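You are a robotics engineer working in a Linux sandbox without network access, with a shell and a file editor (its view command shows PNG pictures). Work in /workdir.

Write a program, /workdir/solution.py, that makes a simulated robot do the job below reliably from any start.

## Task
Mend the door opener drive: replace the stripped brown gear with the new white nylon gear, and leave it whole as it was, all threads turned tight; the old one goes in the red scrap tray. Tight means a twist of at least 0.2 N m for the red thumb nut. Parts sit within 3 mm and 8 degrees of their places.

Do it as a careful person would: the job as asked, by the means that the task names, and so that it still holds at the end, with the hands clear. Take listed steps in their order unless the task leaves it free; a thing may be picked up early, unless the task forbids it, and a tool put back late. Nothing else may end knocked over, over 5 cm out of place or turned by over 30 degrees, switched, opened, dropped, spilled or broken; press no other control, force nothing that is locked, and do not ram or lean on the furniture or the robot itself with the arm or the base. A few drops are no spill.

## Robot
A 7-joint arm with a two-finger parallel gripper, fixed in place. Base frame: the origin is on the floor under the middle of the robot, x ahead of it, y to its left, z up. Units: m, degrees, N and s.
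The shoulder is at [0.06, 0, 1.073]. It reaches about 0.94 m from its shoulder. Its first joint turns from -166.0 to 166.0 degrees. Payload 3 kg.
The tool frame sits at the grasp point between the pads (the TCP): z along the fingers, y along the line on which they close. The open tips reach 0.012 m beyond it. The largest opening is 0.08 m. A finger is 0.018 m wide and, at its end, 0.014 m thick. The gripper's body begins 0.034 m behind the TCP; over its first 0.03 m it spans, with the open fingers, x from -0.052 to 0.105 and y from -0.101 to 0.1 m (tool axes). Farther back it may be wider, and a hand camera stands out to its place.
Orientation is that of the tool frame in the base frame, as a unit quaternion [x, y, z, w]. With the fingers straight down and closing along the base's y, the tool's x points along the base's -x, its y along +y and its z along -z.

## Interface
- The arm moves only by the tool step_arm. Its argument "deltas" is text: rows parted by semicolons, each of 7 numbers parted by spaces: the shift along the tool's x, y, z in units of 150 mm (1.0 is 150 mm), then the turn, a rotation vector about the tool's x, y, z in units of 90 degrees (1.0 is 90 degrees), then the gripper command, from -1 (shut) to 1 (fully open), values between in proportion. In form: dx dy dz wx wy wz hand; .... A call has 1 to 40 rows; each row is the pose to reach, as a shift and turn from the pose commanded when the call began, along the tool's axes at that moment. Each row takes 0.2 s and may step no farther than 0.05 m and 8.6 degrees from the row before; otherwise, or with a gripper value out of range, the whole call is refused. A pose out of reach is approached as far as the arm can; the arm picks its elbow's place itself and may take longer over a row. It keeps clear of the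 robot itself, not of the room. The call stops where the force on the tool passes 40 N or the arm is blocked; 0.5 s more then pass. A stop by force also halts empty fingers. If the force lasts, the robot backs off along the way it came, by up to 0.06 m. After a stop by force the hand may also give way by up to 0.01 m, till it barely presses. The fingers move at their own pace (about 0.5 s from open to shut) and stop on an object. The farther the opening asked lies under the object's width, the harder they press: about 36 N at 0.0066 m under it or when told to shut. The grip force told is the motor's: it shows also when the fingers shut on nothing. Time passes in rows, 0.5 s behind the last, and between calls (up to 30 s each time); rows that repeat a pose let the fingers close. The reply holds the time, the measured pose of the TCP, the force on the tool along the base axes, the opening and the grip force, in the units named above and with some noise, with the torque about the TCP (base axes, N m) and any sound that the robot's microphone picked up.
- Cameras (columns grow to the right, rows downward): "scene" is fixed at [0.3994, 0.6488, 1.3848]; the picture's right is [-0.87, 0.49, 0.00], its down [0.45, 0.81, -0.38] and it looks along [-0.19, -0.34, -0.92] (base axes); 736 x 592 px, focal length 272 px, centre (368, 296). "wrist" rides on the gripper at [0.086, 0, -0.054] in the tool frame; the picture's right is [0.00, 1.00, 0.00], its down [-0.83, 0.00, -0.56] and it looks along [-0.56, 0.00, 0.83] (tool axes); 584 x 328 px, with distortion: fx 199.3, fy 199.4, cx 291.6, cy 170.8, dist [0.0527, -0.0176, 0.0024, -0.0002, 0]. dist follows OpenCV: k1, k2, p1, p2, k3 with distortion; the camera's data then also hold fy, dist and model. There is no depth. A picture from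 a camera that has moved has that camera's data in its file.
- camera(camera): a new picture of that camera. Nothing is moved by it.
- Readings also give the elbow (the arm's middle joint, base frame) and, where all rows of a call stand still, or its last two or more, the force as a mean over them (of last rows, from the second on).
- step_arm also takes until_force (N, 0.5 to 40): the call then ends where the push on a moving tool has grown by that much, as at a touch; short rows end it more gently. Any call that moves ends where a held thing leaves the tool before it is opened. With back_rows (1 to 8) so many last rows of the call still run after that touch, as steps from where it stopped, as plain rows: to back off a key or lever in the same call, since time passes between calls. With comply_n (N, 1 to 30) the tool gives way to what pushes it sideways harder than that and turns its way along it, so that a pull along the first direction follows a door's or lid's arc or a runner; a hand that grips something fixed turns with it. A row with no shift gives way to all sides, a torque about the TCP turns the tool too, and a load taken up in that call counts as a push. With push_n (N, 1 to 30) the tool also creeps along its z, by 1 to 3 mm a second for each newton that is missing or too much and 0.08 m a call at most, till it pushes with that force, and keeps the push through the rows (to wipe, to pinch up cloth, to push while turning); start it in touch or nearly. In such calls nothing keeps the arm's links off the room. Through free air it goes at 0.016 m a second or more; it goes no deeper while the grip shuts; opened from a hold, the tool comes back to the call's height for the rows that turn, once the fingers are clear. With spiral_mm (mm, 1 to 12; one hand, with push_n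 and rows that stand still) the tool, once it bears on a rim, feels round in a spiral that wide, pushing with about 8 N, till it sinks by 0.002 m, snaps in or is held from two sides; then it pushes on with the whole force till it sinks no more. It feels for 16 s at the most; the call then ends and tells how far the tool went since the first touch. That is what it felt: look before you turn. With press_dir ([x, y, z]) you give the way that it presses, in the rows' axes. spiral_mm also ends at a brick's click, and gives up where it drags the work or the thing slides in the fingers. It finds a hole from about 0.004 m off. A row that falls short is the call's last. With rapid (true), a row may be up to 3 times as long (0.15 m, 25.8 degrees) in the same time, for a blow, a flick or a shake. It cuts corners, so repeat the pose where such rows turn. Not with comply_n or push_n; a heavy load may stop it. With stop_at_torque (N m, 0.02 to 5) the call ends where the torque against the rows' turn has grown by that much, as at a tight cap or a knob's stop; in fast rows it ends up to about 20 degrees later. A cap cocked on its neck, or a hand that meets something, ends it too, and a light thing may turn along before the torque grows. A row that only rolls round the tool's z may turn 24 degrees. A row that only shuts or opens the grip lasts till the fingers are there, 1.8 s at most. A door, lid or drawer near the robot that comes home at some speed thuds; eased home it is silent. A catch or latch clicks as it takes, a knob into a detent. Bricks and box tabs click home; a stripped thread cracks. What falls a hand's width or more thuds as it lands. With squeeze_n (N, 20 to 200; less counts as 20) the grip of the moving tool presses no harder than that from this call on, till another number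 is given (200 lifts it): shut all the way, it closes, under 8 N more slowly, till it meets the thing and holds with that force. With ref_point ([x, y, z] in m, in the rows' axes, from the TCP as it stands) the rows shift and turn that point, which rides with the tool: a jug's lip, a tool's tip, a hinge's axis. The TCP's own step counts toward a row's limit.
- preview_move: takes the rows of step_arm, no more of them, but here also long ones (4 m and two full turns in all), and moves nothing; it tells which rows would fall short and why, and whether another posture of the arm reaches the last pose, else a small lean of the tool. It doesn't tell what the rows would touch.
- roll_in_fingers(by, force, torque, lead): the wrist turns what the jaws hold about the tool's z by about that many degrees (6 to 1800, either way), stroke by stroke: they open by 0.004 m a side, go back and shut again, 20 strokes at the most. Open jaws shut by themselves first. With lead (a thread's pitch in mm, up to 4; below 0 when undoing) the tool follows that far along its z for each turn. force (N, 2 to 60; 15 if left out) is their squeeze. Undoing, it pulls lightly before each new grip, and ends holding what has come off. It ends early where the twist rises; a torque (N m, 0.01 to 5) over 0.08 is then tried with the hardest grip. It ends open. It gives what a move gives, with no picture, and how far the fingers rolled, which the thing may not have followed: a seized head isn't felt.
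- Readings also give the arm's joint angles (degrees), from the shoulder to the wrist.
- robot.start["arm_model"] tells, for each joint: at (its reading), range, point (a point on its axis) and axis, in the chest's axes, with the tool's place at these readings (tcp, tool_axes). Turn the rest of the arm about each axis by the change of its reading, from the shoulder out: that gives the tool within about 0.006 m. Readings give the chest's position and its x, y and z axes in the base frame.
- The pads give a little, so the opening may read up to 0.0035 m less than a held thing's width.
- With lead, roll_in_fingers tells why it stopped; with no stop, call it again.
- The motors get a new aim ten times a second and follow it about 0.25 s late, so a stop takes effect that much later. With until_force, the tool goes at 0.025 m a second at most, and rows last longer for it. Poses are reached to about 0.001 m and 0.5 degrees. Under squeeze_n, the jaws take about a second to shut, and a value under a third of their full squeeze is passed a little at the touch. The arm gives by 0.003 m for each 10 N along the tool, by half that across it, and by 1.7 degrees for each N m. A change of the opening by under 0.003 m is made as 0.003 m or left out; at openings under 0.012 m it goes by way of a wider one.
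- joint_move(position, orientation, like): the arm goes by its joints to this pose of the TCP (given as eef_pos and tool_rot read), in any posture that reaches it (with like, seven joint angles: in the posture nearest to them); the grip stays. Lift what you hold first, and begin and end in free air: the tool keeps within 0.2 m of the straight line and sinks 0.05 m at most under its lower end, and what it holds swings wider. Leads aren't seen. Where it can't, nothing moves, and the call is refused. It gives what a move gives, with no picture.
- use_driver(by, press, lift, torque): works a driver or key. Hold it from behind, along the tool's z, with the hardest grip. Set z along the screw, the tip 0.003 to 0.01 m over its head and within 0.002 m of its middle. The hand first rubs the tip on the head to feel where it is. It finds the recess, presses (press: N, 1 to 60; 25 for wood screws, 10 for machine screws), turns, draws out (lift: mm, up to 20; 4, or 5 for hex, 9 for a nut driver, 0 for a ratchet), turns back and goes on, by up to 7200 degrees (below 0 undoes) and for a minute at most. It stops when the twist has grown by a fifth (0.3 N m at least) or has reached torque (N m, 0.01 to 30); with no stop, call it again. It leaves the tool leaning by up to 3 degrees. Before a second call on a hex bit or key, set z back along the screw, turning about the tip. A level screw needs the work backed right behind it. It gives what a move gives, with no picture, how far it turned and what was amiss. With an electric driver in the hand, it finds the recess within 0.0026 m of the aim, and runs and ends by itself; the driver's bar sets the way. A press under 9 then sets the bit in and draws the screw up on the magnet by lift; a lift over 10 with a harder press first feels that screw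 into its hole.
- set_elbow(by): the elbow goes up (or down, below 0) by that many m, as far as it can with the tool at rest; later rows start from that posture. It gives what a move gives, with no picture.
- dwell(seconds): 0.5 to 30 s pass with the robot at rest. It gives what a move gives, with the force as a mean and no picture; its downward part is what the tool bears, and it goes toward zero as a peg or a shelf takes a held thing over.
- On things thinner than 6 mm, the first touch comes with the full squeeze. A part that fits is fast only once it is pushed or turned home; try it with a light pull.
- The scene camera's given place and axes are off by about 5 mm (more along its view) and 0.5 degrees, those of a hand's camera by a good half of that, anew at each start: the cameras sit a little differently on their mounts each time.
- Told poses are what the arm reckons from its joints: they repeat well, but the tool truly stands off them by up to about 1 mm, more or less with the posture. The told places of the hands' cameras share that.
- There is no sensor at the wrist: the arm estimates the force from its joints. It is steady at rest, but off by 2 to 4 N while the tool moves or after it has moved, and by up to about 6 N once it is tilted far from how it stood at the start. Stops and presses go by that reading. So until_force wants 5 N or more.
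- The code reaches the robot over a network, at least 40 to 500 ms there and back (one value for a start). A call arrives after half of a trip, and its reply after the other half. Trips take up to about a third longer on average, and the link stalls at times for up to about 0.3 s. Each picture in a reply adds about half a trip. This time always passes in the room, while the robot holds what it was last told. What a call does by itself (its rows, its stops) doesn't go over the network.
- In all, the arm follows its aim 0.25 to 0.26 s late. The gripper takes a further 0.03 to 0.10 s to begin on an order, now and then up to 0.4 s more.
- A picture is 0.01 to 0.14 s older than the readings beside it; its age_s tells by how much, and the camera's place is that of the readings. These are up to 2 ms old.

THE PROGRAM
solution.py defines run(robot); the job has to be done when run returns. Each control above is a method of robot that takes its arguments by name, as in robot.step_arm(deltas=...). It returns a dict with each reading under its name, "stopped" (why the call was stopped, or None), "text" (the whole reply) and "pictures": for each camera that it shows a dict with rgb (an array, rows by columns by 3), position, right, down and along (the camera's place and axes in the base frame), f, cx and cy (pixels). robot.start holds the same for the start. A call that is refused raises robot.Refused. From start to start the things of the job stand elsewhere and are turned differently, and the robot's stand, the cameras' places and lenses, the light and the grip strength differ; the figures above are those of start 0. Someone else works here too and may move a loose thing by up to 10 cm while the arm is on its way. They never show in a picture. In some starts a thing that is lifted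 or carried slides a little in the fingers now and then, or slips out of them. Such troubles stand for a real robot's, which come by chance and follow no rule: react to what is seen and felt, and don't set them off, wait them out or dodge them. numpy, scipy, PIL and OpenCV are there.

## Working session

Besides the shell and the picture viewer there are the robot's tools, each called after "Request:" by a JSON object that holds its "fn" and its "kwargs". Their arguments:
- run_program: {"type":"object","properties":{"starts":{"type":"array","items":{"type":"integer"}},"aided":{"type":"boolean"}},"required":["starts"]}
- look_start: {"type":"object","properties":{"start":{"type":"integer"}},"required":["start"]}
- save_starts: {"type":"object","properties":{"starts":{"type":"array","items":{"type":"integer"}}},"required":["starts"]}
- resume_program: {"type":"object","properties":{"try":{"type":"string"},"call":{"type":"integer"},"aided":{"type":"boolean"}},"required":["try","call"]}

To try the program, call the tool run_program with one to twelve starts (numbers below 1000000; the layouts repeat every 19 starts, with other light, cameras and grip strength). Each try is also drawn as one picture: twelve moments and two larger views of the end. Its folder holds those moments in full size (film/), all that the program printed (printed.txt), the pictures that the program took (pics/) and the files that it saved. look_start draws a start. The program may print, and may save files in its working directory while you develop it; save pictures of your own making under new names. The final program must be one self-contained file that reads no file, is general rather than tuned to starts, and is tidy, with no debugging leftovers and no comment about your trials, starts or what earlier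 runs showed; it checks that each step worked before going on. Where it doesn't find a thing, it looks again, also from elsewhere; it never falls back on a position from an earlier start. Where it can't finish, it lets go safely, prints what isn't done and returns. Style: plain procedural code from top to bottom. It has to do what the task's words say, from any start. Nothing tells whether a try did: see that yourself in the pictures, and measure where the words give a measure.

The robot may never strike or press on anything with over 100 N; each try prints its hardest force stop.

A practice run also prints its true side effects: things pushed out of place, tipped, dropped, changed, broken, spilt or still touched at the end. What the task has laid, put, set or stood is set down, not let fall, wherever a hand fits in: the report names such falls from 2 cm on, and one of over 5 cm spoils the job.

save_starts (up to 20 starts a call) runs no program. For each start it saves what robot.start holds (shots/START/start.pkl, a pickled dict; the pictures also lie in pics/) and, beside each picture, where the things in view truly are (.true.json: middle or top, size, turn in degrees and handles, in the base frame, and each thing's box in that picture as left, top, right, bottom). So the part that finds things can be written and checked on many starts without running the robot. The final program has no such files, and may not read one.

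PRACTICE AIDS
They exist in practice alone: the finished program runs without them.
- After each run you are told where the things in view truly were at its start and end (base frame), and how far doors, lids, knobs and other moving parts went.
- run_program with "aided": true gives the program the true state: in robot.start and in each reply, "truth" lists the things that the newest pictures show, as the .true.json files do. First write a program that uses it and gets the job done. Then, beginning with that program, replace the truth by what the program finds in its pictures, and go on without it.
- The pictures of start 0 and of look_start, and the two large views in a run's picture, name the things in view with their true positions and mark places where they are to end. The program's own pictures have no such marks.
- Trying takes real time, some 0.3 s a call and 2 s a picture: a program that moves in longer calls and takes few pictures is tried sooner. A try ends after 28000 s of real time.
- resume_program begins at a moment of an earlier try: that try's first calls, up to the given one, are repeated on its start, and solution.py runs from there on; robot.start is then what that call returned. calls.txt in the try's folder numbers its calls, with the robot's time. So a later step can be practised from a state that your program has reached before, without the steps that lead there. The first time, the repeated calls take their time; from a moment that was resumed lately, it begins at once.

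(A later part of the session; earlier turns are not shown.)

```bash
cd /workdir && cat dev/p1_shapes.py dev/p3_motion.py
```

```text
"""Replaces the stripped gear of the door opener drive.

Every thing has a small model of solids and edges. The edges are fitted to the hand camera's
pictures to find and check the things, and the solids keep the hand clear of them.
"""
import contextlib
import functools
import itertools

import cv2
import numpy as np
from scipy.optimize import minimize
from scipy.spatial.transform import Rotation

MM = 0.001
SHOULDER = np.array([0.06, 0.0, 1.073])
BENCH_HEIGHT = 0.74     # for the first search; then it is measured at the drive
CAMERA_IN_TOOL = np.array([[0, -0.82709, -0.56207, 0.0867], [1, 0, 0, -0.00035],
                           [0, -0.56207, 0.82709, -0.0537], [0, 0, 0, 1]])
UPPER_ARM, FOREARM, FOREARM_RADIUS = 0.3266, 0.3928, 0.062
THREAD_PITCH = 1.25     # mm
NUT_TORQUE = 0.32       # N m
SQUEEZE = 0.0035        # how far under a part's width the jaws are set to carry it
TRAY_FLOOR = 0.004
DECK = 0.0686           # the height of the drive's top plate
SEEN = 0.22             # the least support from a picture's edges for a thing to count as seen
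LEANS = (0, -10, -18, -23, -26, -29, 10, 18, 23, 28, 33, 37, 41)
RIGHTING_LEANS = range(-30, 51, 5)
RIGHTING_ROLL = 26

arm = {}            # the latest readings, the opening asked for, and the camera's true mounting
things = {}         # name: (holder, pose in the holder's frame); held by bench, drive, tray or hand
bench = {}          # its height, a picture of all of it, and the tool's poses that were blocked
fallen = set()      # the parts that may lie anyhow
fastened = set()    # the parts that have been screwed tight or pressed home


# Poses

def frame(x, y, z, yaw=0.0):
    return motion([x, y, z, 0, 0, yaw])


def motion(six):
    """The pose for a shift and a rotation vector in degrees."""
    pose = np.eye(4)
    pose[:3, :3] = Rotation.from_rotvec(six[3:], degrees=True).as_matrix()
    pose[:3, 3] = six[:3]
    return pose


def difference(a, b):
    """The shift and rotation vector that lead from pose a to pose b, in a's axes."""
    step = np.linalg.inv(a) @ b
    return np.r_[step[:3, 3], Rotation.from_matrix(step[:3, :3]).as_rotvec(degrees=True)]


def apply(pose, points):
    return np.asarray(points, float) @ pose[:3, :3].T + pose[:3, 3]


def yaw_of(pose):
    return np.degrees(np.arctan2(pose[1, 0], pose[0, 0]))


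def tilt_of(pose):
    return np.degrees(np.arccos(np.clip(pose[2, 2], -1, 1)))


def wrap(angle, period=360.0):
    return (angle + period / 2) % period - period / 2


def azimuth(point):
    return np.degrees(np.arctan2(point[1] - SHOULDER[1], point[0] - SHOULDER[0]))


def raised(pose, height):
    return frame(0, 0, height) @ pose


def turned(pose, yaw):
    """The pose turned about the vertical through its own origin."""
    return frame(*pose[:3, 3], yaw) @ frame(*-pose[:3, 3]) @ pose


def tool_pose(point, yaw, lean=0.0, roll=0.0):
    """Fingers down and the camera's side toward yaw; a lean tips the fingers that way."""
    return frame(*point, yaw) @ motion([0, 0, 0, roll, -lean, 0]) @ np.diag([1.0, -1, -1, 1])


def grid(radius, step):
    ticks = np.arange(-int(radius / step), int(radius / step) + 1) * step
    return np.array([[x, y, 0] for x in ticks for y in ticks])


# Models, in mm. An edge is a row of points, each with its direction.

def line(start, end, spacing=3.0):
    start, end = np.array(start, float), np.array(end, float)
    length = np.linalg.norm(end - start)
    count = int(np.ceil(length / spacing))
    return [[*(start + (end - start) * (i + 0.5) / count) * MM, *(end - start) / length]
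            for i in range(count)]


def loop(corners, z, spacing=3.0):
    return [row for a, b in zip(corners, corners[1:] + corners[:1])
            for row in line([*a, z], [*b, z], spacing)]


def circle(diameter, z, x=0.0):
    turns = np.linspace(0, 2 * np.pi, max(16, int(1.5 * diameter)), endpoint=False)
    return [[(x + diameter / 2 * np.cos(a)) * MM, diameter / 2 * np.sin(a) * MM, z * MM,
             -np.sin(a), np.cos(a), 0] for a in turns]


def rectangle(length, width, z, corner=0.0, spacing=3.0):
    corners = [[sx * (length / 2 - corner) + corner * np.cos(a),
                sy * (width / 2 - corner) + corner * np.sin(a)]
               for k, (sx, sy) in enumerate([(1, 1), (-1, 1), (-1, -1), (1, -1)])
               for a in np.radians(90 * k + np.linspace(0, 90, 7 if corner else 1))]
    return loop(corners, z, spacing)


def teeth(count, root, tip, z, phase=0.0, foot=2.15, head=1.0):
    corners = [[radius * np.cos(a) - side * np.sin(a), radius * np.sin(a) + side * np.cos(a)]
               for a in np.radians(phase + np.arange(count) * 360 / count)
               for radius, side in ((root, -foot), (tip, -head), (tip, head), (root, foot))]
    return loop(corners, z, 4.0)


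def box(length, width, low, high, x=0.0, corner=0.0):
    return np.array([x, length / 2, width / 2, corner, low, high]) * MM


def drum(diameter, low, high, x=0.0):
    return box(diameter, diameter, low, high, x, diameter / 2)


def solid_points(solid):
    """Points round the bottom and the top of a solid, and the middle of its bottom."""
    x, a, b, corner, low, high = solid / MM
    rows = [row for z in (low, high) for row in rectangle(2 * a + 0.1, 2 * b + 0.1, z, corner, 10)]
    return np.array([row[:3] for row in rows] + [[0, 0, low * MM]]) + [x * MM, 0, 0]


def model(colour, pitch, solids, edges, **handling):
    """pitch is the turn after which the thing looks the same, 0 if it is round."""
    return dict(colour=colour, pitch=pitch, solids=np.array(solids), edges=np.array(edges),
                hulls=[solid_points(solid) for solid in solids], **handling)


def gear_model(colour):
    return model(colour, 36, [drum(54, 0, 12), drum(29, 12, 28.3)],
                 teeth(20, 22.2, 27.6, 12, 9) + teeth(10, 9.5, 14.8, 28.3) + circle(8.2, 28.3),
                 seat=(-12, 72), grip=28, width=27.6, jaws=44, turn=-36, free=54,
                 tilts=(0, 90, 128, 180))


def nut_model(x):
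    return model('red', 0, [drum(27.5, 6, 18), drum(18, 0, 18)],
                 circle(27.5, 18) + circle(8.4, 18),
                 seat=(x, 124), grip=15, width=26.5, jaws=42, turn=-90, free=20, rest=7.5,
                 seen=0.6, tilts=(0, 51, 90, 180),
                 underside=np.array(circle(27.5, 6) + circle(18, 0) + circle(8, 0)))


# Handling: seat (along the drive, up), grip height, width when held, jaws' opening beside the
# part, the tool's turn against the drive, the lift that frees the part from its pins, the
# height at which it comes to rest before it is screwed or pressed home, the support that it
# must have from a picture to count as seen on the bench, and the tilts at which it can lie there.
MODELS = {
    'drive': model(
        'grey', 360,
        [box(212, 84, 0, 68.6), box(22, 120, 0, 5.9, 115), box(22, 120, 0, 5.9, -115),
         drum(16, 68, 112, 89), drum(8, 112, 137, 89), drum(16, 68, 112, -89),
         drum(8, 112, 137, -89), drum(8, 68, 120, -12), drum(8, 68, 115, 26),
         drum(16, 68, 86.8, 26)],
        rectangle(211.6, 83.9, 68.6) + circle(8, 120, -12) + circle(8, 115, 26)
        + circle(8, 137, 88.7) + circle(8, 137, -88.7) + circle(16, 86.8, 26)
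        + [row for row in rectangle(251.6, 119.6, 5.9) if abs(row[0]) > 0.108]),
    'pinion': model(
        'grey', 36, [drum(29, 0, 13)], teeth(10, 9.7, 14.9, 13) + circle(8, 15),
        seat=(-50, 72), grip=30, jaws=44, turn=-90),
    'brown gear': gear_model('brown'),
    'white gear': gear_model('white'),
    'collar': model(
        'brass', 0, [drum(18, 0, 10.7)], circle(18, 10.7) + circle(8.8, 10.7) + circle(18, 0.5),
        seat=(-12, 100.3), grip=14.2, width=16.8, jaws=34, turn=-36, free=26, seen=0.45,
        tilts=(0, 90), underside=np.array(circle(18, 0) + circle(8.8, 0) + circle(18, 10.2))),
    'output gear': model(
        'grey', 18,
        [drum(54, 0, 12.3), drum(23.4, 12, 23), drum(17.7, 23, 42), drum(12, 42, 53)],
        teeth(20, 21.9, 27.2, 12.3, 9) + circle(23.4, 23) + circle(17.7, 42) + circle(12.1, 53),
        seat=(26, 87), grip=39, width=17.2, jaws=36, turn=0, free=35, tilts=(0, 90, 117)),
    'bridge': model(
        'grey', 360, [box(208, 36, 0, 12.3, corner=12)],
        rectangle(207.9, 36.1, 12.3, 12) + circle(8.5, 12.3, -12) + circle(18.5, 12.3, 26)
        + circle(9, 12.3, 89) + circle(9, 12.3, -89),
        seat=(0, 112), grip=13.3, width=35.8, jaws=52, turn=0, free=35, seen=0.6, tilts=(0, 90)),
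    'motor-side nut': nut_model(-89),
    'output-side nut': nut_model(89),
    'sprocket': model(
        'grey', 360 / 11, [drum(43, 0, 3.7), drum(24, 3, 18)],
        teeth(11, 14.8, 21.8, 3.7, 0, 3.5, 1.4) + teeth(11, 14.8, 21.8, 0.3, 0, 3.5, 1.4)
        + circle(24, 18) + circle(12.1, 18),
        seat=(26, 130), grip=18.5, width=22.9, jaws=40, turn=-90, free=22, rest=2,
        seen=0.33, tilts=(0, 124, 180)),
    'tray': model(
        'red', 180, [box(128, 98, 0, 29, corner=6)],
        rectangle(128.4, 97.7, 29, 6.5) + rectangle(128.4, 98.4, 1, 6.5),
        hollow=np.array([box(122, 92, 4, 99, corner=3)]), grip=90, jaws=80),
    'leaflet': model(
        'white', 360, [box(440, 340, -3, 0)], rectangle(420, 324, 0, spacing=8.0)),
}
NUTS = ('motor-side nut', 'output-side nut')
LEAFLET_STANCE = motion([0, 0, 0.133, 55, 0, 0])
COVERING = ('sprocket', *NUTS, 'bridge', 'output gear', 'collar')      # from the top down
BENEATH = {'white gear': 'pinion', 'output gear': 'white gear', 'bridge': 'output gear'}


def pad_edges(opening):
    """The edges of the two finger pads, in the tool's frame."""
    rows = []
    for side in (1, -1):
        y = side * opening / MM / 2
        rows += line([7.4, y + side * 10.1, -3], [7.4, y + side * 10.1, 9], 1.5)
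        rows += line([5.4, y + side * 8.45, -4.85], [-7, y + side * 8.45, -4.85], 1.5)
        rows += line([7.4, y + side * 1.5, 10.95], [7.4, y + side * 9, 10.95], 1.5)
        rows += line([-9, y + side * 1.5, -4.85], [-9, y + side * 7.5, -4.85], 1.5)
    return np.array(rows)


def finger_sections(opening, side):
    """The corners of three cross sections of a finger, from its tip up, in the tool's frame."""
    sections = ((12, 8.5, 0, 14), (-5, 9, 0, 15), (-34, 11, 8, 36))
    return np.array([[[sx * x, side * (opening / MM / 2 + y), z] for sx in (1, -1) for y in ys]
                     for z, x, *ys in sections]) * MM


@functools.lru_cache
def hand_points(opening):
    """Points on the fingers, the hand's body, its camera and the wrist, in the tool's frame."""
    points = []
    for side in (1, -1):
        tip, pad, root = finger_sections(opening, side)
        for section in [tip, (tip + pad) / 2, *np.linspace(pad, root, 5)]:
            points += [*section, *(section + section[[1, 3, 0, 2]]) / 2]
    for z, step in ((-0.034, 0.01), (-0.08, 0.02)):
        points += [[x, y, z] for x in np.arange(-0.03, 0.031, step)
                   for y in np.arange(-0.1, 0.101, step)]
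        points += [[x, y, z - 0.65 * max(abs(x - 0.02) - 0.05, 0)]
                   for x in np.r_[-0.052, 0.045:0.106:step] for y in np.arange(-0.04, 0.041, step)]
    points += [[0.06 * np.cos(a), 0.06 * np.sin(a), z]
               for a in np.arange(12) * np.pi / 6 for z in (-0.12, -0.16, -0.2)]
    return np.array(points)


def wrist(tool):
    """The middle of the wrist for a pose of the tool, and its axis across the forearm."""
    flange = tool[:3, 3] - 0.2065 * tool[:3, 2]
    across = np.cross(flange - SHOULDER, tool[:3, 2])
    across /= np.linalg.norm(across)
    return flange - 0.088 * np.cross(tool[:3, 2], across), across


def wrist_bend(tool):
    """By how many degrees the fingers point down more steeply than the forearm."""
    x, y, z = wrist(tool)[0] - SHOULDER
    out, stretch = np.hypot(x, y), np.linalg.norm([x, y, z])
    at_wrist = np.arccos((FOREARM ** 2 + stretch ** 2 - UPPER_ARM ** 2) / (2 * FOREARM * stretch))
    fingers = np.arctan2(-tool[2, 2], tool[:2, 2] @ [x, y] / out)
    return np.degrees(fingers - np.arctan2(-z, out) - at_wrist) - 12.1


def solid_distance(solids, points):
    x, a, b, corner, low, high = solids.T
    px, py, pz = (points[..., axis, None] for axis in range(3))
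    dx, dy = np.abs(px - x) - a + corner, np.abs(py) - b + corner
    side = np.hypot(np.maximum(dx, 0), np.maximum(dy, 0)) + np.minimum(np.maximum(dx, dy), 0)
    side, dz = side - corner, np.maximum(low - pz, pz - high)
    outside = np.hypot(np.maximum(side, 0), np.maximum(dz, 0))
    return (outside + np.minimum(np.maximum(side, dz), 0)).min(-1)


def distance(name, pose, points):
    """The signed distance from each point to a thing."""
    shape, local = MODELS[name], apply(np.linalg.inv(pose), points)
    outer = solid_distance(shape['solids'], local)
    return np.maximum(outer, -solid_distance(shape['hollow'], local)) if 'hollow' in shape else outer


def middle_of(name):
    """The middle of a thing's widest solid, in its own frame."""
    return np.array([0, 0, MODELS[name]['solids'][0, 4:].mean()])


def bottom_of(name, pose):
    return apply(pose, np.vstack(MODELS[name]['hulls']))[:, 2].min()


# Where things are

def holder_pose(holder):
    if holder == 'bench':
        return np.eye(4)
    return arm['pose'] if holder == 'hand' else pose_of(holder)


def pose_of(name):
    holder, pose = things[name]
    return holder_pose(holder) @ pose


def record(name, holder, pose):
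    things[name] = (holder, np.linalg.inv(holder_pose(holder)) @ pose)


def held_by(holder):
    return [name for name in things if things[name][0] == holder]


def others(name):
    """The things at rest, but for this one."""
    return [other for other in things if other != name and things[other][0] != 'hand']


def seat_pose(name, turn=0.0):
    along, height = MODELS[name]['seat']
    return pose_of('drive') @ frame(along * MM, 0, height * MM, turn)


def record_drive(pose):
    """Notes the drive as it is found, with all its parts on."""
    record('drive', 'bench', pose)
    for name in ('pinion', 'brown gear', *COVERING):
        record(name, 'drive', seat_pose(name))


def front_yaw():
    """The direction square to the drive that points to the robot's side."""
    drive = pose_of('drive')
    inward = azimuth(drive[:3, 3]) + 180
    return inward + wrap(yaw_of(drive) - 90 - inward, 180)



# Moving

def note(reply):
    pose = frame(*reply['eef_pos'])
    pose[:3, :3] = Rotation.from_quat(reply['tool_rot']).as_matrix()
    arm.update(pose=pose, opening=reply['opening'], wrist=-reply['joint angles'][6])
    arm['snapped'] |= 'snap' in reply.get('text', '')
    trace(reply)  #D
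    return reply['stopped']


def look(robot):
    view = make_view(robot.camera(camera='wrist')['pictures']['wrist'])
    view = make_view(snap(robot)['pictures']['wrist'])  #D!
    return view


def to_polar(tool):
    """A pose of the tool as radius, azimuth, height, lean about x and y, and the wrist's twist."""
    axis = np.cross([0, 0, -1], tool[:3, 2])
    sine = np.linalg.norm(axis) + 1e-12
    lean = axis / sine * np.degrees(np.arctan2(sine, -tool[2, 2]))
    bearing = azimuth(tool[:3, 3])
    middle = np.clip(45, arm['wrist'] - 130, arm['wrist'] + 130)
    twist = middle + wrap(yaw_of(motion([0, 0, 0, *-lean]) @ tool) - bearing - 180 - middle)
    return np.array([np.linalg.norm((tool[:3, 3] - SHOULDER)[:2]), bearing, tool[2, 3], *lean[:2],
                     twist])


def from_polar(radius, bearing, height, lean_x=0.0, lean_y=0.0, twist=0.0):
    x, y, _ = apply(frame(*SHOULDER, bearing), [radius, 0, 0])
    return motion([x, y, height, lean_x, lean_y, 0]) @ tool_pose([0, 0, 0], bearing + twist + 180)


def path(start, goal, step):
    """The poses from start to goal, round the robot and within the wrist's range."""
    a, b = to_polar(start), to_polar(goal)
    change = b - a
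    length = np.linalg.norm([change[0], max(a[0], b[0]) * np.radians(change[1]), change[2]])
    angle = np.linalg.norm([change[1] + change[5], *change[3:5]])
    count = int(max(length / step, angle / 7.5)) + 1
    return [from_polar(*(a + change * (k + 1) / count)) for k in range(count)]


def gripped(name):
    if name in fallen:
        return arm['opening'] > 0.006
    return -0.002 < arm['opening'] - MODELS[name]['width'] * MM < 0.003


def open_jaws(name):
    """The opening at which the fingers are clear of a part."""
    return min(arm['opening'] + 0.016, 0.08) if name in fallen else MODELS[name]['jaws'] * MM


def send(robot, poses, **options):
    """Sends poses as rows of one call, and tells why it stopped, if it did."""
    rows = [[*step[:3] / 0.15, *step[3:] / 90, np.clip(arm['jaws'] / 0.04 - 1, -1, 1)]
            for step in (difference(arm['pose'], pose) for pose in poses)]
    deltas = '; '.join(' '.join('%.5f' % value for value in row) for row in rows)
    arm['options'] = (len(rows), options)  #D
    stopped = note(robot.step_arm(deltas=deltas, **options))
    for name in held_by('hand'):
        if not gripped(name):
            raise RuntimeError('the %s slipped' % name)
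    return stopped


def move(robot, goal, step=0.04):
    """Moves through free air."""
    for _ in range(len(path(arm['pose'], goal, step)) // 20 + 3):
        poses = path(arm['pose'], goal, step)
        stopped = send(robot, poses[:20] + poses[:20][-1:])
        if stopped:
            raise RuntimeError('a move was stopped: %s' % stopped)
        if len(poses) <= 20 and np.linalg.norm((arm['pose'] - goal)[:3, 3]) < 0.0025:
            return
    raise RuntimeError('the arm did not reach its aim')


def feel(robot, goal, force, step=0.002):
    """Moves slowly until the tool meets this force; tells whether it did."""
    poses = path(arm['pose'], goal, step)
    for first in range(0, len(poses), 39):
        part = poses[first:first + 39]
        if send(robot, part + part[-1:], until_force=force):
            return True
    return False


def set_jaws(robot, opening):
    if abs(opening - arm['jaws']) > 0.001:
        arm['jaws'] = opening
        send(robot, [arm['pose']])


def clearance(tool, opening, name=None, floor=0.0):
    """The least distance from forearm, hand and load to the things and a floor over the bench.

    The named thing is left out. Without a floor, the fingers and the load may touch the bench.
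    """
    hand = hand_points(round(opening, 3))
    load = [apply(things[part][1], hull) for part in held_by('hand')
            for hull in MODELS[part]['hulls']]
    points = apply(tool, np.vstack([hand, *load]))
    lowest = (points if floor else apply(tool, hand[hand[:, 2] < -0.03]))[:, 2].min()
    middle, across = wrist(tool)
    lowest = min(lowest, middle[2] + min(0.085 * across[2], 0) - FOREARM_RADIUS)
    radii = np.r_[np.zeros(len(points)), [FOREARM_RADIUS] * 6]
    points = np.vstack([points, middle + np.outer(np.linspace(-0.01, 0.085, 6), across)])
    return min([lowest - bench['height'] - floor]
               + [min(distance(other, pose_of(other), points) - radii) for other in others(name)])


def clear_of_all(tool):
    return clearance(tool, max(arm['opening'], arm['jaws']), floor=0.035) > 0.014


def travel(robot, goal):
    """Goes up, across and down, as low as clears everything."""
    start = arm['pose']
    for height in np.arange(min(start[2, 3], goal[2, 3]), 1.25, 0.01):
        ends = [raised(pose, max(height - pose[2, 3], 0)) for pose in (start, goal)]
        if all(clear_of_all(pose) for pose in [ends[0], *path(*ends, 0.015)]):
            break
    else:
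        raise RuntimeError('there is no free way for the hand')
    for waypoint in [*ends, goal]:
        rest = difference(arm['pose'], waypoint)
        if np.linalg.norm(rest[:3]) > 0.003 or np.linalg.norm(rest[3:]) > 1:
            move(robot, waypoint)


def lift_to_clear(tool, height):
    """The least height over a pose, from this one up, at which the hand is clear of everything."""
    while height < 0.3 and not clear_of_all(raised(tool, height)):
        height += 0.005
    return height


def hover(robot, tool, height):
    travel(robot, raised(tool, lift_to_clear(tool, height)))


# Choosing grips and places

def effort(tool):
    """How awkward a pose is for the arm; infinite where it is out of reach."""
    _, _, _, lean_x, lean_y, twist = to_polar(tool)
    stretch = np.linalg.norm(wrist(tool)[0] - SHOULDER)
    if not (0.3 < stretch < 0.7155 and -85 < twist < 192):
        return np.inf
    if wrist_bend(tool) < 6:
        return np.inf
    lean = np.hypot(lean_x, lean_y)
    failures = sum(np.abs(difference(tool, blocked) / ([0.03] * 3 + [15] * 3)).max() < 1
                   for blocked in bench['blocked'])
    return (lean + 20 * (lean > 1) + 1000 * max(stretch - 0.695, 0) + abs(twist - 20) / 20
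            + 100 * failures)


def easiest(tools, name):
    """Of these poses for the hand at a thing, the easiest that leaves room for the open jaws."""
    tools = sorted((tool for tool in tools if effort(tool) < np.inf), key=effort)
    best, most = None, 0.002
    for tool in tools:
        if clearance(tool, open_jaws(name), name) > most:
            room = min(clearance(raised(tool, height), open_jaws(name), name)
                       for height in (0, 0.03, 0.06, 0.09, 0.12))
            if room > 0.01:
                return tool
            if room > most:
                best, most = tool, room
    if best is None:
        raise RuntimeError('the hand cannot get at the %s' % name)
    return best


def square_grip(name):
    """The tool's pose in the frame of a part that it holds squarely."""
    return tool_pose([0, 0, MODELS[name]['grip'] * MM], 0)


def seat_turn(name, phase):
    """The turn nearest to the one that suits the hand at which a part's teeth have this phase."""
    turn, pitch = MODELS[name]['turn'], MODELS[name]['pitch']
    return turn + wrap(phase - turn, pitch) if pitch else turn


def grip_pose(name, above=0.0):
    """How to take hold of a thing, or to hang above it; the hand leans only if it has to."""
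    holder, local = things[name]
    pose, shape = pose_of(name), MODELS[name]
    if holder == 'drive':
        return turned(pose, seat_turn(name, yaw_of(local)) - yaw_of(local)) @ square_grip(name)
    as_before = pose @ square_grip(name)
    if (name in COVERING and effort(as_before) < 15
            and clearance(as_before, shape['jaws'] * MM, name) > 0.01):
        return as_before
    tools = []
    for lean in LEANS:
        spacing = 3 if lean or name == 'tray' else shape['pitch'] or 15
        pads = pose[:3, 3] + [0, 0, above + (shape['grip'] - 3 + 0.1 * abs(lean)) * MM]
        tools += [tool_pose(pads, yaw_of(pose) + yaw, lean) @ frame(0, 0, -0.003)
                  for yaw in np.arange(0, 359, 180 if name == 'bridge' else spacing)]
    return easiest(tools, name)


def righting(name, held, yaw=0.0):
    """The tool's attitudes for letting go of a fallen part, and the part's tilt in each."""
    tools = [tool_pose([0, 0, 0], yaw, lean) for lean in RIGHTING_LEANS]
    if name == 'bridge':
        tools += [tool_pose([0, 0, 0], yaw, 0, roll) for roll in (RIGHTING_ROLL, -RIGHTING_ROLL)]
    return tools, np.array([tilt_of(tool @ held) for tool in tools])


def release_attitude(name, yaw):
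    """The attitude from which the held part tips upright, or else lies still for the next grip."""
    tools, tilts = righting(name, things[name][1], yaw)
    stable = [tilt for tilt in (*MODELS[name]['tilts'], 180) if tilt > tilts.min() - 8]
    aim = 0 if tilts.min() < 60 or name == 'bridge' else stable[0]
    return tools[np.abs(tilts - aim).argmin()]


def fallen_grip(name):
    """The tool's pose and opening at a fallen part, from which the hand can right it the most."""
    pose, grips = pose_of(name), []
    points, middle = apply(pose, np.vstack(MODELS[name]['hulls'])), apply(pose, middle_of(name))
    yaws = np.degrees(np.arctan2(pose[1, 2], pose[0, 2])) + np.arange(0, 360, 15)
    if name == 'bridge':
        yaws, middle = yaw_of(pose) + np.array([0, 180]), middle + [0, 0, 0.01 * abs(pose[2, 1])]
    for yaw, lean in itertools.product(yaws, RIGHTING_LEANS):
        tool = tool_pose(middle, yaw, lean) @ frame(0, 0, -0.003)
        across = apply(np.linalg.inv(tool), points)[:, 1]
        tool = tool @ frame(0, (across.min() + across.max()) / 2, 0)
        tool[2, 3] = max(tool[2, 3], points[:, 2].min() + (0.017 if lean else 0.014))
        tilts = righting(name, np.linalg.inv(tool) @ pose)[1]
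        grips.append((5 * tilts.min() + effort(tool), tool, np.ptp(across)))
    grips.sort(key=lambda grip: grip[0])
    for play, room in ((0.016, 0.004), (0.008, 0.001)):
        for cost, tool, width in grips:
            if cost < np.inf and all(clearance(raised(tool, height), width + play, name) > room
                                     for height in (0.002, 0.02, 0.04, 0.07, 0.1)):
                return tool, width + play
    raise RuntimeError('the hand cannot get at the %s' % name)


def resting(name, attitude, point):
    """The tool's pose with this attitude at which the held part comes down on this point."""
    part = attitude @ things[name][1]
    x, y, _ = point - apply(part, middle_of(name))
    return frame(x, y, point[2] + max(-bottom_of(name, part), 0.016)) @ attitude


def release_pose(name, part):
    """The tool's pose at which the held part has this pose."""
    return part @ np.linalg.inv(things[name][1])


def free_place(name):
    """The tool's pose that stands the held part on the nearest bare piece of the bench."""
    shape, view = MODELS[name], bench['view']
    _, a, b, corner, _, _ = shape['solids'][0] / MM
    margins = [-b / 2, 4, 20] + [45] * (name in fallen and name != 'bridge')
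    patch = np.array([row[:3] for margin in margins
                      for row in rectangle(2 * (a + margin), 2 * (b + margin), 0, 0, 10)])
    wood, footprint = colour_map(view, 'wood'), shape['hulls'][0]
    wide_gaps = {'drive': 0.048, 'white gear': 2.3 * shape['solids'][-1, 5]}
    gaps = {other: wide_gaps.get(other, 0.03) for other in others(name)}
    points = grid(0.5, 0.015) + [*pose_of('drive')[:2, 3], bench['height']]
    points = points[sample(wood, project(view, points)[None])[0] > 0.5]
    for other, gap in gaps.items():
        points = points[distance(other, pose_of(other), points) > gap + b * MM]
    for blocked in bench['blocked']:
        points = points[np.linalg.norm(points - blocked[:3, 3], axis=1) > 0.08]
    for point in sorted(points, key=lambda point: np.linalg.norm(point - pose_of(name)[:3, 3])):
        for turn in (0, 90, -90, 30, -30, 60, -60, 180):
            part = frame(*point, front_yaw() + turn)
            tools = [release_pose(name, part), part @ square_grip(name)]
            if name in fallen:
                tools[0] = resting(name, release_attitude(name, yaw_of(part)), point)
            if (effort(tools[0]) < np.inf and effort(tools[1]) < 10
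                    and sample(wood, project(view, apply(part, patch))[None]).min() > 0.4
                    and all(distance(other, pose_of(other), apply(part, footprint)).min() > gap
                            for other, gap in gaps.items())
                    and all(clearance(raised(tool, 0.01), open_jaws(name)) > 0.016
                            for tool in tools)):
                return tools[0]
    raise RuntimeError('there is no free place for the %s' % name)


def tray_place(name):
    """The tool's pose that stands the held part in the tray, on its rim if the hand must lean."""
    tray, tools = pose_of('tray'), []
    for x, y in sorted(itertools.product((0, 0.02, -0.02), (0, 0.007, -0.007)), key=np.linalg.norm):
        for yaw, lean in itertools.product(range(0, 360, 15), LEANS):
            attitude = tool_pose([0, 0, 0], yaw_of(tray) + yaw, lean)
            tools.append(resting(name, attitude, apply(tray, [x, y, TRAY_FLOOR])))
    return raised(easiest([raised(tool, 0.011) for tool in tools], name), -0.011)
```

```bash
cd /workdir && cat dev/p4_job.py
```

```text
# Finding things

def overview(robot, along=0.0, back=0.11):
    """A picture of the bench from high over the drive's near side."""
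    set_jaws(robot, arm['jaws'] if held_by('hand') else 0.08)
    point = apply(frame(*pose_of('drive')[:2, 3], bench['height'], front_yaw()), [back, along, 0.36])
    radius, bearing, height, _, _, twist = to_polar(tool_pose(point, front_yaw()))
    travel(robot, from_polar(np.clip(radius, 0.4, 0.7), bearing, height, twist=twist))
    return look(robot)


def find_drive(robot):
    """Turns about the robot until the drive is in view, then measures it from close by."""
    set_jaws(robot, 0.08)
    view, bearing = look(robot), azimuth(arm['pose'][:3, 3])
    align_camera(view)
    sweep = [bearing + turn for turn in (0, -40, 40, -80, 80, -120, 120, -160, -200)]
    sweep = [from_polar(radius, angle, 1.12) for radius in (0.48, 0.56) for angle in sweep
             if abs(angle) < 150]
    while not spot_drive(view):
        if not sweep:
            raise RuntimeError('the drive was not found')
        travel(robot, sweep.pop(0))
        view = look(robot)

    bench['view'] = overview(robot)
    follow_drive(bench['view'], 0.012)
    for height in (0.185, 0.2, 0.22):
        travel(robot, tool_pose(pose_of('drive')[:3, 3] + [0, 0, height], front_yaw()))
        view = look(robot)
        ways = []
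        for pose in (pose_of('drive'), turned(pose_of('drive'), 180)):
            record_drive(pose)
            pose = track(view, 'drive', pose, 0.006)[0]
            record_drive(pose)
            ways.append((track(view, 'sprocket', pose_of('sprocket'), 0.002)[1], pose))
        score, pose = max(ways, key=lambda way: way[0])
        record_drive(pose)
        debug('ways', [way[0] for way in ways])  #D
        if score > SEEN:
            edges = visible_edges(view, 'drive', pose)
            record_drive(refine(view, edges, pose, [0.003] * 3 + [0, 0, 3], calibrate=True))
            bench['height'] = pose_of('drive')[2, 3]
            debug('mount', difference(np.eye(4), arm['mount']) * ([1000] * 3 + [1] * 3), 'bench', bench['height'] * 1000)  #D
            tell('drive', support(view, placed(pose_of('drive'), edges)))  #D
            return
    raise RuntimeError('the drive does not look as it should')


def find_leaflet(robot):
    """The leaflet leans behind the drive, where the hand has to keep clear of it."""
    behind = frame(*pose_of('drive')[:3, 3], front_yaw() + 90) @ frame(0, 0.3, 0) @ LEAFLET_STANCE
    for view in itertools.chain([bench['view']], (overview(robot, 0, back) for back in (0, -0.05))):
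        for pose in hunt(view, 'leaflet', behind, 0.2, 45, 0.1):
            pose, score = track(view, 'leaflet', pose, 0.01)
            if score > 0.45:
                record('leaflet', 'bench', pose)
                tell('leaflet', score)  #D
                return


def follow_drive(view, radius=0.004):
    """Brings the drive's pose up to date, in case it was nudged."""
    pose, score = track(view, 'drive', pose_of('drive'), radius, rise=0.0003)
    if score < 0.35:
        pose, score = track(view, 'drive', pose_of('drive'), 0.02, 10, 0.0003)
    debug('drive moved', difference(pose_of('drive'), pose) * ([1000] * 3 + [1] * 3), 'edges %.2f' % score)  #D
    if score > 0.35:
        pose[2, 3] = bench['height']
        record('drive', 'bench', pose)


def inspect(robot, name):
    """Measures a thing from over the place where it should be; tells whether it is there."""
    holder, shape = things[name][0], MODELS[name]
    for above in (0.0, 0.1):
        with contextlib.suppress(RuntimeError):
            tool = grip_pose(name, above)
            break
    else:
        return False
    set_jaws(robot, shape['jaws'] * MM)
    hover(robot, tool, 0.07)
    view = look(robot)
    if holder == 'drive':
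        follow_drive(view)
        guess = seat_pose(name, yaw_of(things[name][1]))
        pose, score = track(view, name, guess, 0, rise=0.003)
        if score < 1.5 * SEEN and 'free' in shape:
            higher = track(view, name, guess, 0, rise=shape['free'] * MM)
            pose, score = max((pose, score), higher, key=lambda fit: fit[1])
        debug('   height', (pose[2, 3] - guess[2, 3]) * 1000)  #D
        if pose[2, 3] < guess[2, 3] + 0.004:
            pose[2, 3] = guess[2, 3]
    else:
        pose, score = track(view, name, pose_of(name), 0.015, 6 if shape['pitch'] > 90 else None)
    debug('inspect', name, holder, difference(pose_of(name), pose) * ([1000] * 3 + [1] * 3), 'edges %.2f' % score)  #D
    seen = score > (SEEN if holder == 'drive' else shape.get('seen', SEEN))
    if seen:
        record(name, holder, pose)
        fallen.discard(name)
        tell(name, score)  #D
    return seen


def overviews(robot, first):
    yield first
    for place in ((0, 0.11), (0.25, 0.1), (-0.25, 0.1), (0, -0.15)):
        yield overview(robot, *place)


def seek_standing(robot, name):
    """Looks all over the bench for a thing that stands upright; tells whether it was found."""
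    last = things.get(name)
    start = pose_of(name if last else 'drive')
    start = frame(*start[:2, 3], bench['height'], yaw_of(start))
    for view in overviews(robot, look(robot) if last else bench['view']):
        things.pop(name, None)
        for guess in hunt(view, name, start, 0.5):
            record(name, 'bench', guess)
            if inspect(robot, name):
                return True
    things.pop(name, None)
    if last:
        things[name] = last
    return False


def study(robot, name, spot):
    """Looks at a spot from four sides; the pose of the part that lies there, or None."""
    views = []
    set_jaws(robot, 0.08)
    for twist in sorted((-80, 10, 100, 190), reverse=bool(arm['wrist'] > 55)):
        tool = tool_pose(spot, azimuth(spot) + 180 + twist)
        height = lift_to_clear(tool, 0.11 if name == 'bridge' else 0.07)
        radius, *place, _, _, _ = to_polar(tool @ frame(0.8 * height - 0.035, 0, -height))
        hover(robot, from_polar(np.clip(radius, 0.38, 0.76), *place, twist=twist), 0.0)
        views.append(look(robot))
    pose, overlap = fit_silhouettes(views, name, spot)
    debug('study', name, apply(pose, middle_of(name)) * 1000, 'tilt', tilt_of(pose), 'bottom', (bottom_of(name, pose) - bench['height']) * 1000, 'overlap', float(overlap))  #D
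    DEV['pics'][-1].update(study=(name, spot, pose))  #D
    if overlap < 0.5:
        return None
    return label_up(views, pose) if name == 'bridge' else pose


def record_fallen(robot, name, pose):
    """Notes a fallen part where it was found, and clears it if a close look shows it upright."""
    middle, upright = apply(pose, middle_of(name)), tilt_of(pose) < 30
    in_tray = solid_distance(MODELS['tray']['solids'], apply(np.linalg.inv(pose_of('tray')), middle))
    fallen.discard(name)
    if name == 'brown gear' and in_tray < 0.005:
        record(name, 'tray', pose)
        return
    if upright and np.linalg.norm((middle - seat_pose(name)[:3, 3])[:2]) < 0.005:
        record(name, 'drive', raised(seat_pose(name), max((pose - seat_pose(name))[2, 3], 0)))
        inspect(robot, name)
        return
    if upright and bottom_of(name, pose) < bench['height'] + 0.004:
        record(name, 'bench', frame(*middle[:2], bench['height'], yaw_of(pose)))
        if inspect(robot, name):
            return
    fallen.add(name)
    record(name, 'bench', pose)


def seek_fallen(robot, name):
    """Looks all over the bench and the drive for a part that may lie anyhow."""
    tried = []
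    for view in overviews(robot, look(robot)):
        for spot in blobs(view, name):
            if all(np.linalg.norm(spot - other) > 0.03 for other in tried):
                tried.append(spot)
                pose = study(robot, name, spot)
                if pose is not None:
                    record_fallen(robot, name, pose)
                    return True
    return False


def locate(robot, name):
    """Looks for a thing where it was last, and then everywhere, in the likeliest way first."""
    if name in fallen:
        searches = [seek_fallen, seek_standing]
    elif name in held_by('drive') + held_by('tray'):
        searches = [inspect, seek_fallen, seek_standing]
    elif name in things:
        searches = [inspect, seek_standing] + [seek_fallen] * (name != 'tray')
    else:
        searches = [seek_standing]
    if not any(search(robot, name) for search in searches):
        raise RuntimeError('the %s was not found' % name)


# Handling parts

def take_hold(name):
    """Notes a part as held, midway between the jaws and with the yaw nearest to the tool's."""
    pose, pitch = pose_of(name), MODELS[name]['pitch']
    twist = to_polar(arm['pose'])[[1, 5]].sum() + 180 - yaw_of(pose)
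    record(name, 'hand', turned(pose, twist - (wrap(twist, pitch) if pitch else 0)))
    things[name][1][1, 3] = 0.0
    arm['jaws'] = MODELS[name]['width'] * MM - SQUEEZE


def see_in_hand(view, name):
    """The held part's pose in the tool's frame, as a picture shows it."""
    guess = view['tool'] @ things[name][1]
    pose, score = track(view, name, guess, 0.004, min(MODELS[name]['pitch'] / 2, 6), 0.0)
    debug('in hand', name, difference(guess, pose) * ([1000] * 3 + [1] * 3), 'edges %.2f' % score)  #D
    if score < SEEN:
        raise RuntimeError('the %s sits askew in the fingers' % name)
    return np.linalg.inv(view['tool']) @ pose


def height_over(tool):
    return arm['pose'][2, 3] - tool[2, 3]


def unscrew(robot, name, tool):
    for _ in range(8):
        note(robot.roll_in_fingers(by=-1800, force=30, lead=-THREAD_PITCH))
        if gripped(name):
            return record(name, 'drive', arm['pose'] @ np.linalg.inv(square_grip(name)))
        move(robot, raised(tool, height_over(tool)))
    raise RuntimeError('the %s does not come off' % name)


def tighten(robot, name, tool):
    record(name, 'drive', pose_of(name))
    arm['jaws'] = MODELS[name]['jaws'] * MM
    for _ in range(8):
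        stopped = note(robot.roll_in_fingers(by=1800, force=30, torque=NUT_TORQUE,
                                             lead=THREAD_PITCH))
        move(robot, raised(tool, height_over(tool)))
        debug('tighten, high by', height_over(tool) * 1000)  #D
        if stopped and 'rose to the torque' in stopped:
            if height_over(tool) > 0.005:
                break
            return fastened.add(name)
    raise RuntimeError('the %s does not get tight' % name)


def grasp(robot, name):
    """Takes hold of a part that has just been located."""
    shape, tool = MODELS[name], grip_pose(name)
    hover(robot, tool, 0.07)
    above = raised(tool, shape['solids'][-1, 5] - shape['grip'] * MM + 0.03)
    if any(feel(robot, goal, 8, 0.004) for goal in (above, tool)) and height_over(tool) > 0.002:
        bench['blocked'].append(tool)
        raise RuntimeError('the fingers met something over the %s' % name)
    fastened.discard(name)
    if name in NUTS and things[name][0] == 'drive':
        unscrew(robot, name, tool)
    else:
        set_jaws(robot, shape['width'] * MM - SQUEEZE)
    if not gripped(name):
        raise RuntimeError('the fingers missed the %s' % name)
    take_hold(name)


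def grasp_fallen(robot, name):
    tool, opening = fallen_grip(name)
    debug('fallen grip', to_polar(tool), opening * 1000)  #D
    set_jaws(robot, opening)
    hover(robot, tool, 0.05)
    if feel(robot, tool, 8, 0.003) and height_over(tool) > 0.005:
        bench['blocked'].append(tool)
        raise RuntimeError('the fingers met something over the %s' % name)
    set_jaws(robot, 0.0)
    if not gripped(name):
        bench['blocked'].append(tool)
        raise RuntimeError('the fingers missed the %s' % name)
    record(name, 'hand', pose_of(name))


def let_go(robot, name, holder, pose):
    record(name, holder, pose)
    set_jaws(robot, open_jaws(name))
    if name in fallen:
        move(robot, arm['pose'] @ frame(0, 0, -0.02), 0.005)
    move(robot, raised(arm['pose'], 0.04), 0.02)


def set_down(robot, name, holder):
    """Stands the held part on the bench or in the tray."""
    tool = free_place(name) if holder == 'bench' else tray_place(name)
    hover(robot, tool, 0.03)
    if holder == 'tray':
        pose, score = track(look(robot), 'tray', pose_of('tray'), 0.01)
        debug('tray', difference(pose_of('tray'), pose) * ([1000] * 3 + [1] * 3), 'edges %.2f' % score)  #D
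        if score < 0.35:
            raise RuntimeError('the tray is not where it was')
    touched = feel(robot, raised(tool, 0.014), 8, 0.003) or feel(robot, raised(tool, -0.02), 6, 0.001)
    debug('set down', name, touched, 'high by', height_over(tool) * 1000)  #D
    if not touched or height_over(tool) > (0.03 if name in fallen else 0.013):
        bench['blocked'].append(tool)
        raise RuntimeError('the %s finds no stand here' % name)
    part, floor = pose_of(name), bench['height'] + TRAY_FLOOR * (holder == 'tray')
    let_go(robot, name, holder, part if name in fallen else frame(*part[:2, 3], floor, yaw_of(part)))


def slide_on(robot, name, tool):
    """Lowers the held part onto its pins, rocking or circling it where it hangs."""
    if name == 'bridge':
        # Under a push the arm gives outward, which would wedge the bridge on its four pins
        feel(robot, from_polar(*to_polar(tool) - [0.001, 0, 0.007, 0, 0, 0]), 20)
    else:
        feel(robot, raised(tool, -0.004), 8)
    rest = MODELS[name].get('rest', 0) * MM
    for _ in range(6):
        height = height_over(tool) - rest
        debug('slide on', name, 'high by', height * 1000, 'off', (arm['pose'] - tool)[:2, 3] * 1000)  #D
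        if height < 0.0015:
            return
        feel(robot, raised(arm['pose'], -height - 0.007), 10 if name in NUTS else 18)
        if height_over(tool) - rest < height - 0.001:
            continue
        if height < 0.004:
            return
        if 'gear' in name and height < 0.016:
            rocking = np.linspace(11, 0, 31) * np.sin(np.linspace(0, 4 * np.pi, 31))
            send(robot, [turned(arm['pose'], angle) for angle in rocking], push_n=5)
        else:
            send(robot, [arm['pose']] * 5, push_n=8, spiral_mm=3)
    raise RuntimeError('the %s does not go down to its seat' % name)


def pull_off(robot):
    jaws = arm['jaws']
    set_jaws(robot, 0.0)
    send(robot, path(arm['pose'], raised(arm['pose'], 0.012), 0.004))
    arm['jaws'] = jaws


def press_home(robot, name):
    for force in (24, 34):
        feel(robot, raised(arm['pose'], -0.015), force, 0.001)
        if arm['snapped']:
            return fastened.add(name)
    raise RuntimeError('the %s does not snap home' % name)


def fit(robot, name, first_sight):
    """Puts the held part on its seat in the drive, in mesh with the gear before it."""
    free = MODELS[name]['free'] * MM
    driver = BENEATH[name] if 'gear' in name else None
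    turn = seat_turn(name, wrap(-wrap(yaw_of(things[driver][1]), 36) / 2, 18) if driver else 0.0)
    hover(robot, release_pose(name, seat_pose(name, turn)), free)
    view = look(robot)
    if name != 'bridge':
        follow_drive(view)
    if np.linalg.norm((see_in_hand(view, name) - first_sight)[:3, 3]) > 0.001:
        raise RuntimeError('the %s slid in the fingers' % name)

    tool = release_pose(name, seat_pose(name, turn))
    hover(robot, tool, free + 0.008)
    move(robot, raised(tool, free), 0.003)
    arm.update(jaws=0.0, snapped=False)
    slide_on(robot, name, tool)
    if name == 'sprocket':
        press_home(robot, name)
        debug('pressed, high by', height_over(tool) * 1000)  #D
    if name in NUTS:
        tighten(robot, name, tool)
    let_go(robot, name, 'drive', seat_pose(name, turn))


def carry(robot, name, holder):
    """Takes a part that has just been located to the bench, the tray or its seat in the drive."""
    try:
        grip_pose(name)
    except RuntimeError:
        fallen.add(name)        # hemmed in, so any grip has to do to get it out
    if name in fallen:
        grasp_fallen(robot, name)
        move(robot, raised(arm['pose'], 0.04), 0.005)
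        return set_down(robot, name, 'tray' if holder == 'tray' else 'bench')
    lift = MODELS[name]['free'] * MM if things[name][0] == 'drive' else 0.015
    grasp(robot, name)
    first_sight = see_in_hand(look(robot), name) if holder == 'drive' else None
    if name == 'sprocket' and lift > 0.02:
        pull_off(robot)
    move(robot, raised(arm['pose'], lift), 0.005)
    if holder != 'drive':
        set_down(robot, name, holder)
    elif arm['pose'][2, 2] < -0.999:
        fit(robot, name, first_sight)
    else:
        set_down(robot, name, 'bench')      # nearer, where the hand need not lean


def recover(robot):
    """After a mishap: lifts the hand, and stands on the bench whatever it still holds."""
    for name in held_by('hand'):
        part = pose_of(name)
        if gripped(name):
            continue
        if np.linalg.norm((part - seat_pose(name))[:2, 3]) < 0.004:
            record(name, 'drive', seat_pose(name))
        else:
            record(name, 'bench', frame(*part[:2, 3], bench['height'], yaw_of(part)))
            fallen.add(name)
    if not held_by('hand'):
        set_jaws(robot, min(arm['opening'] + 0.014, 0.08))
    move(robot, raised(arm['pose'], lift_to_clear(arm['pose'], 0.0)), 0.005)
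    for name in held_by('hand'):
        set_down(robot, name, 'bench')


def in_place(name, holder):
    if things[name][0] != holder or name in fallen:
        return False
    if holder != 'drive':
        return True
    height = (pose_of(name) - seat_pose(name))[2, 3]
    return height < 0.002 and (name in fastened or 'rest' not in MODELS[name])


def bring(robot, name, holder):
    """Moves a part to the bench, the tray or the drive, until a look shows that it is there."""
    mishap = False
    for _ in range(12):
        try:
            if mishap:
                recover(robot)
                if holder == 'drive' and name in BENEATH:
                    inspect(robot, BENEATH[name])
                mishap = False
            if holder == 'tray':
                locate(robot, 'tray')
            locate(robot, name)
            if in_place(name, holder):
                return
            carry(robot, name, holder)
        except (RuntimeError, robot.Refused) as trouble:
            print('Trying again: %s.' % trouble)
            debug('mishap', trouble)  #D
            mishap = True
    raise RuntimeError('the %s could not be brought to the %s' % (name, holder))


def withdraw(robot):
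    """Puts down what the hand still holds, and takes the hand clear of the work."""
    for _ in range(3):
        try:
            recover(robot)
            return travel(robot, from_polar(0.45, azimuth(arm['pose'][:3, 3]), 1.1))
        except (RuntimeError, robot.Refused) as trouble:
            print('The hand is not clear yet: %s.' % trouble)


def run(robot):
    things.clear()
    fallen.clear()
    fastened.clear()
    bench.update(height=BENCH_HEIGHT, blocked=[])
    arm.update(mount=np.eye(4), jaws=0.08, snapped=False)
    note(robot.start)
    steps = [(name, 'bench') for name in COVERING] + [('brown gear', 'tray')]
    steps += [(name, 'drive') for name in ('white gear', *reversed(COVERING))]
    try:
        if not restore(steps):  #D
            find_drive(robot)  #D>
            find_leaflet(robot)  #D>
            locate(robot, 'tray')  #D>
            locate(robot, 'white gear')  #D>
        while steps:
            checkpoint(steps)  #D
            if steps[0][0] == 'white gear':
                inspect(robot, 'pinion')
            bring(robot, *steps[0])
            steps.pop(0)
        bring(robot, 'brown gear', 'tray')      # in case someone has moved it meanwhile
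        print('The drive is mended and the old gear is in the scrap tray.')
    except (RuntimeError, robot.Refused) as trouble:
        print('Stopped: %s.' % trouble)
        print('Not done: %s.' % ', '.join('%s to the %s' % step for step in steps))
    withdraw(robot)
    finish()  #D
```

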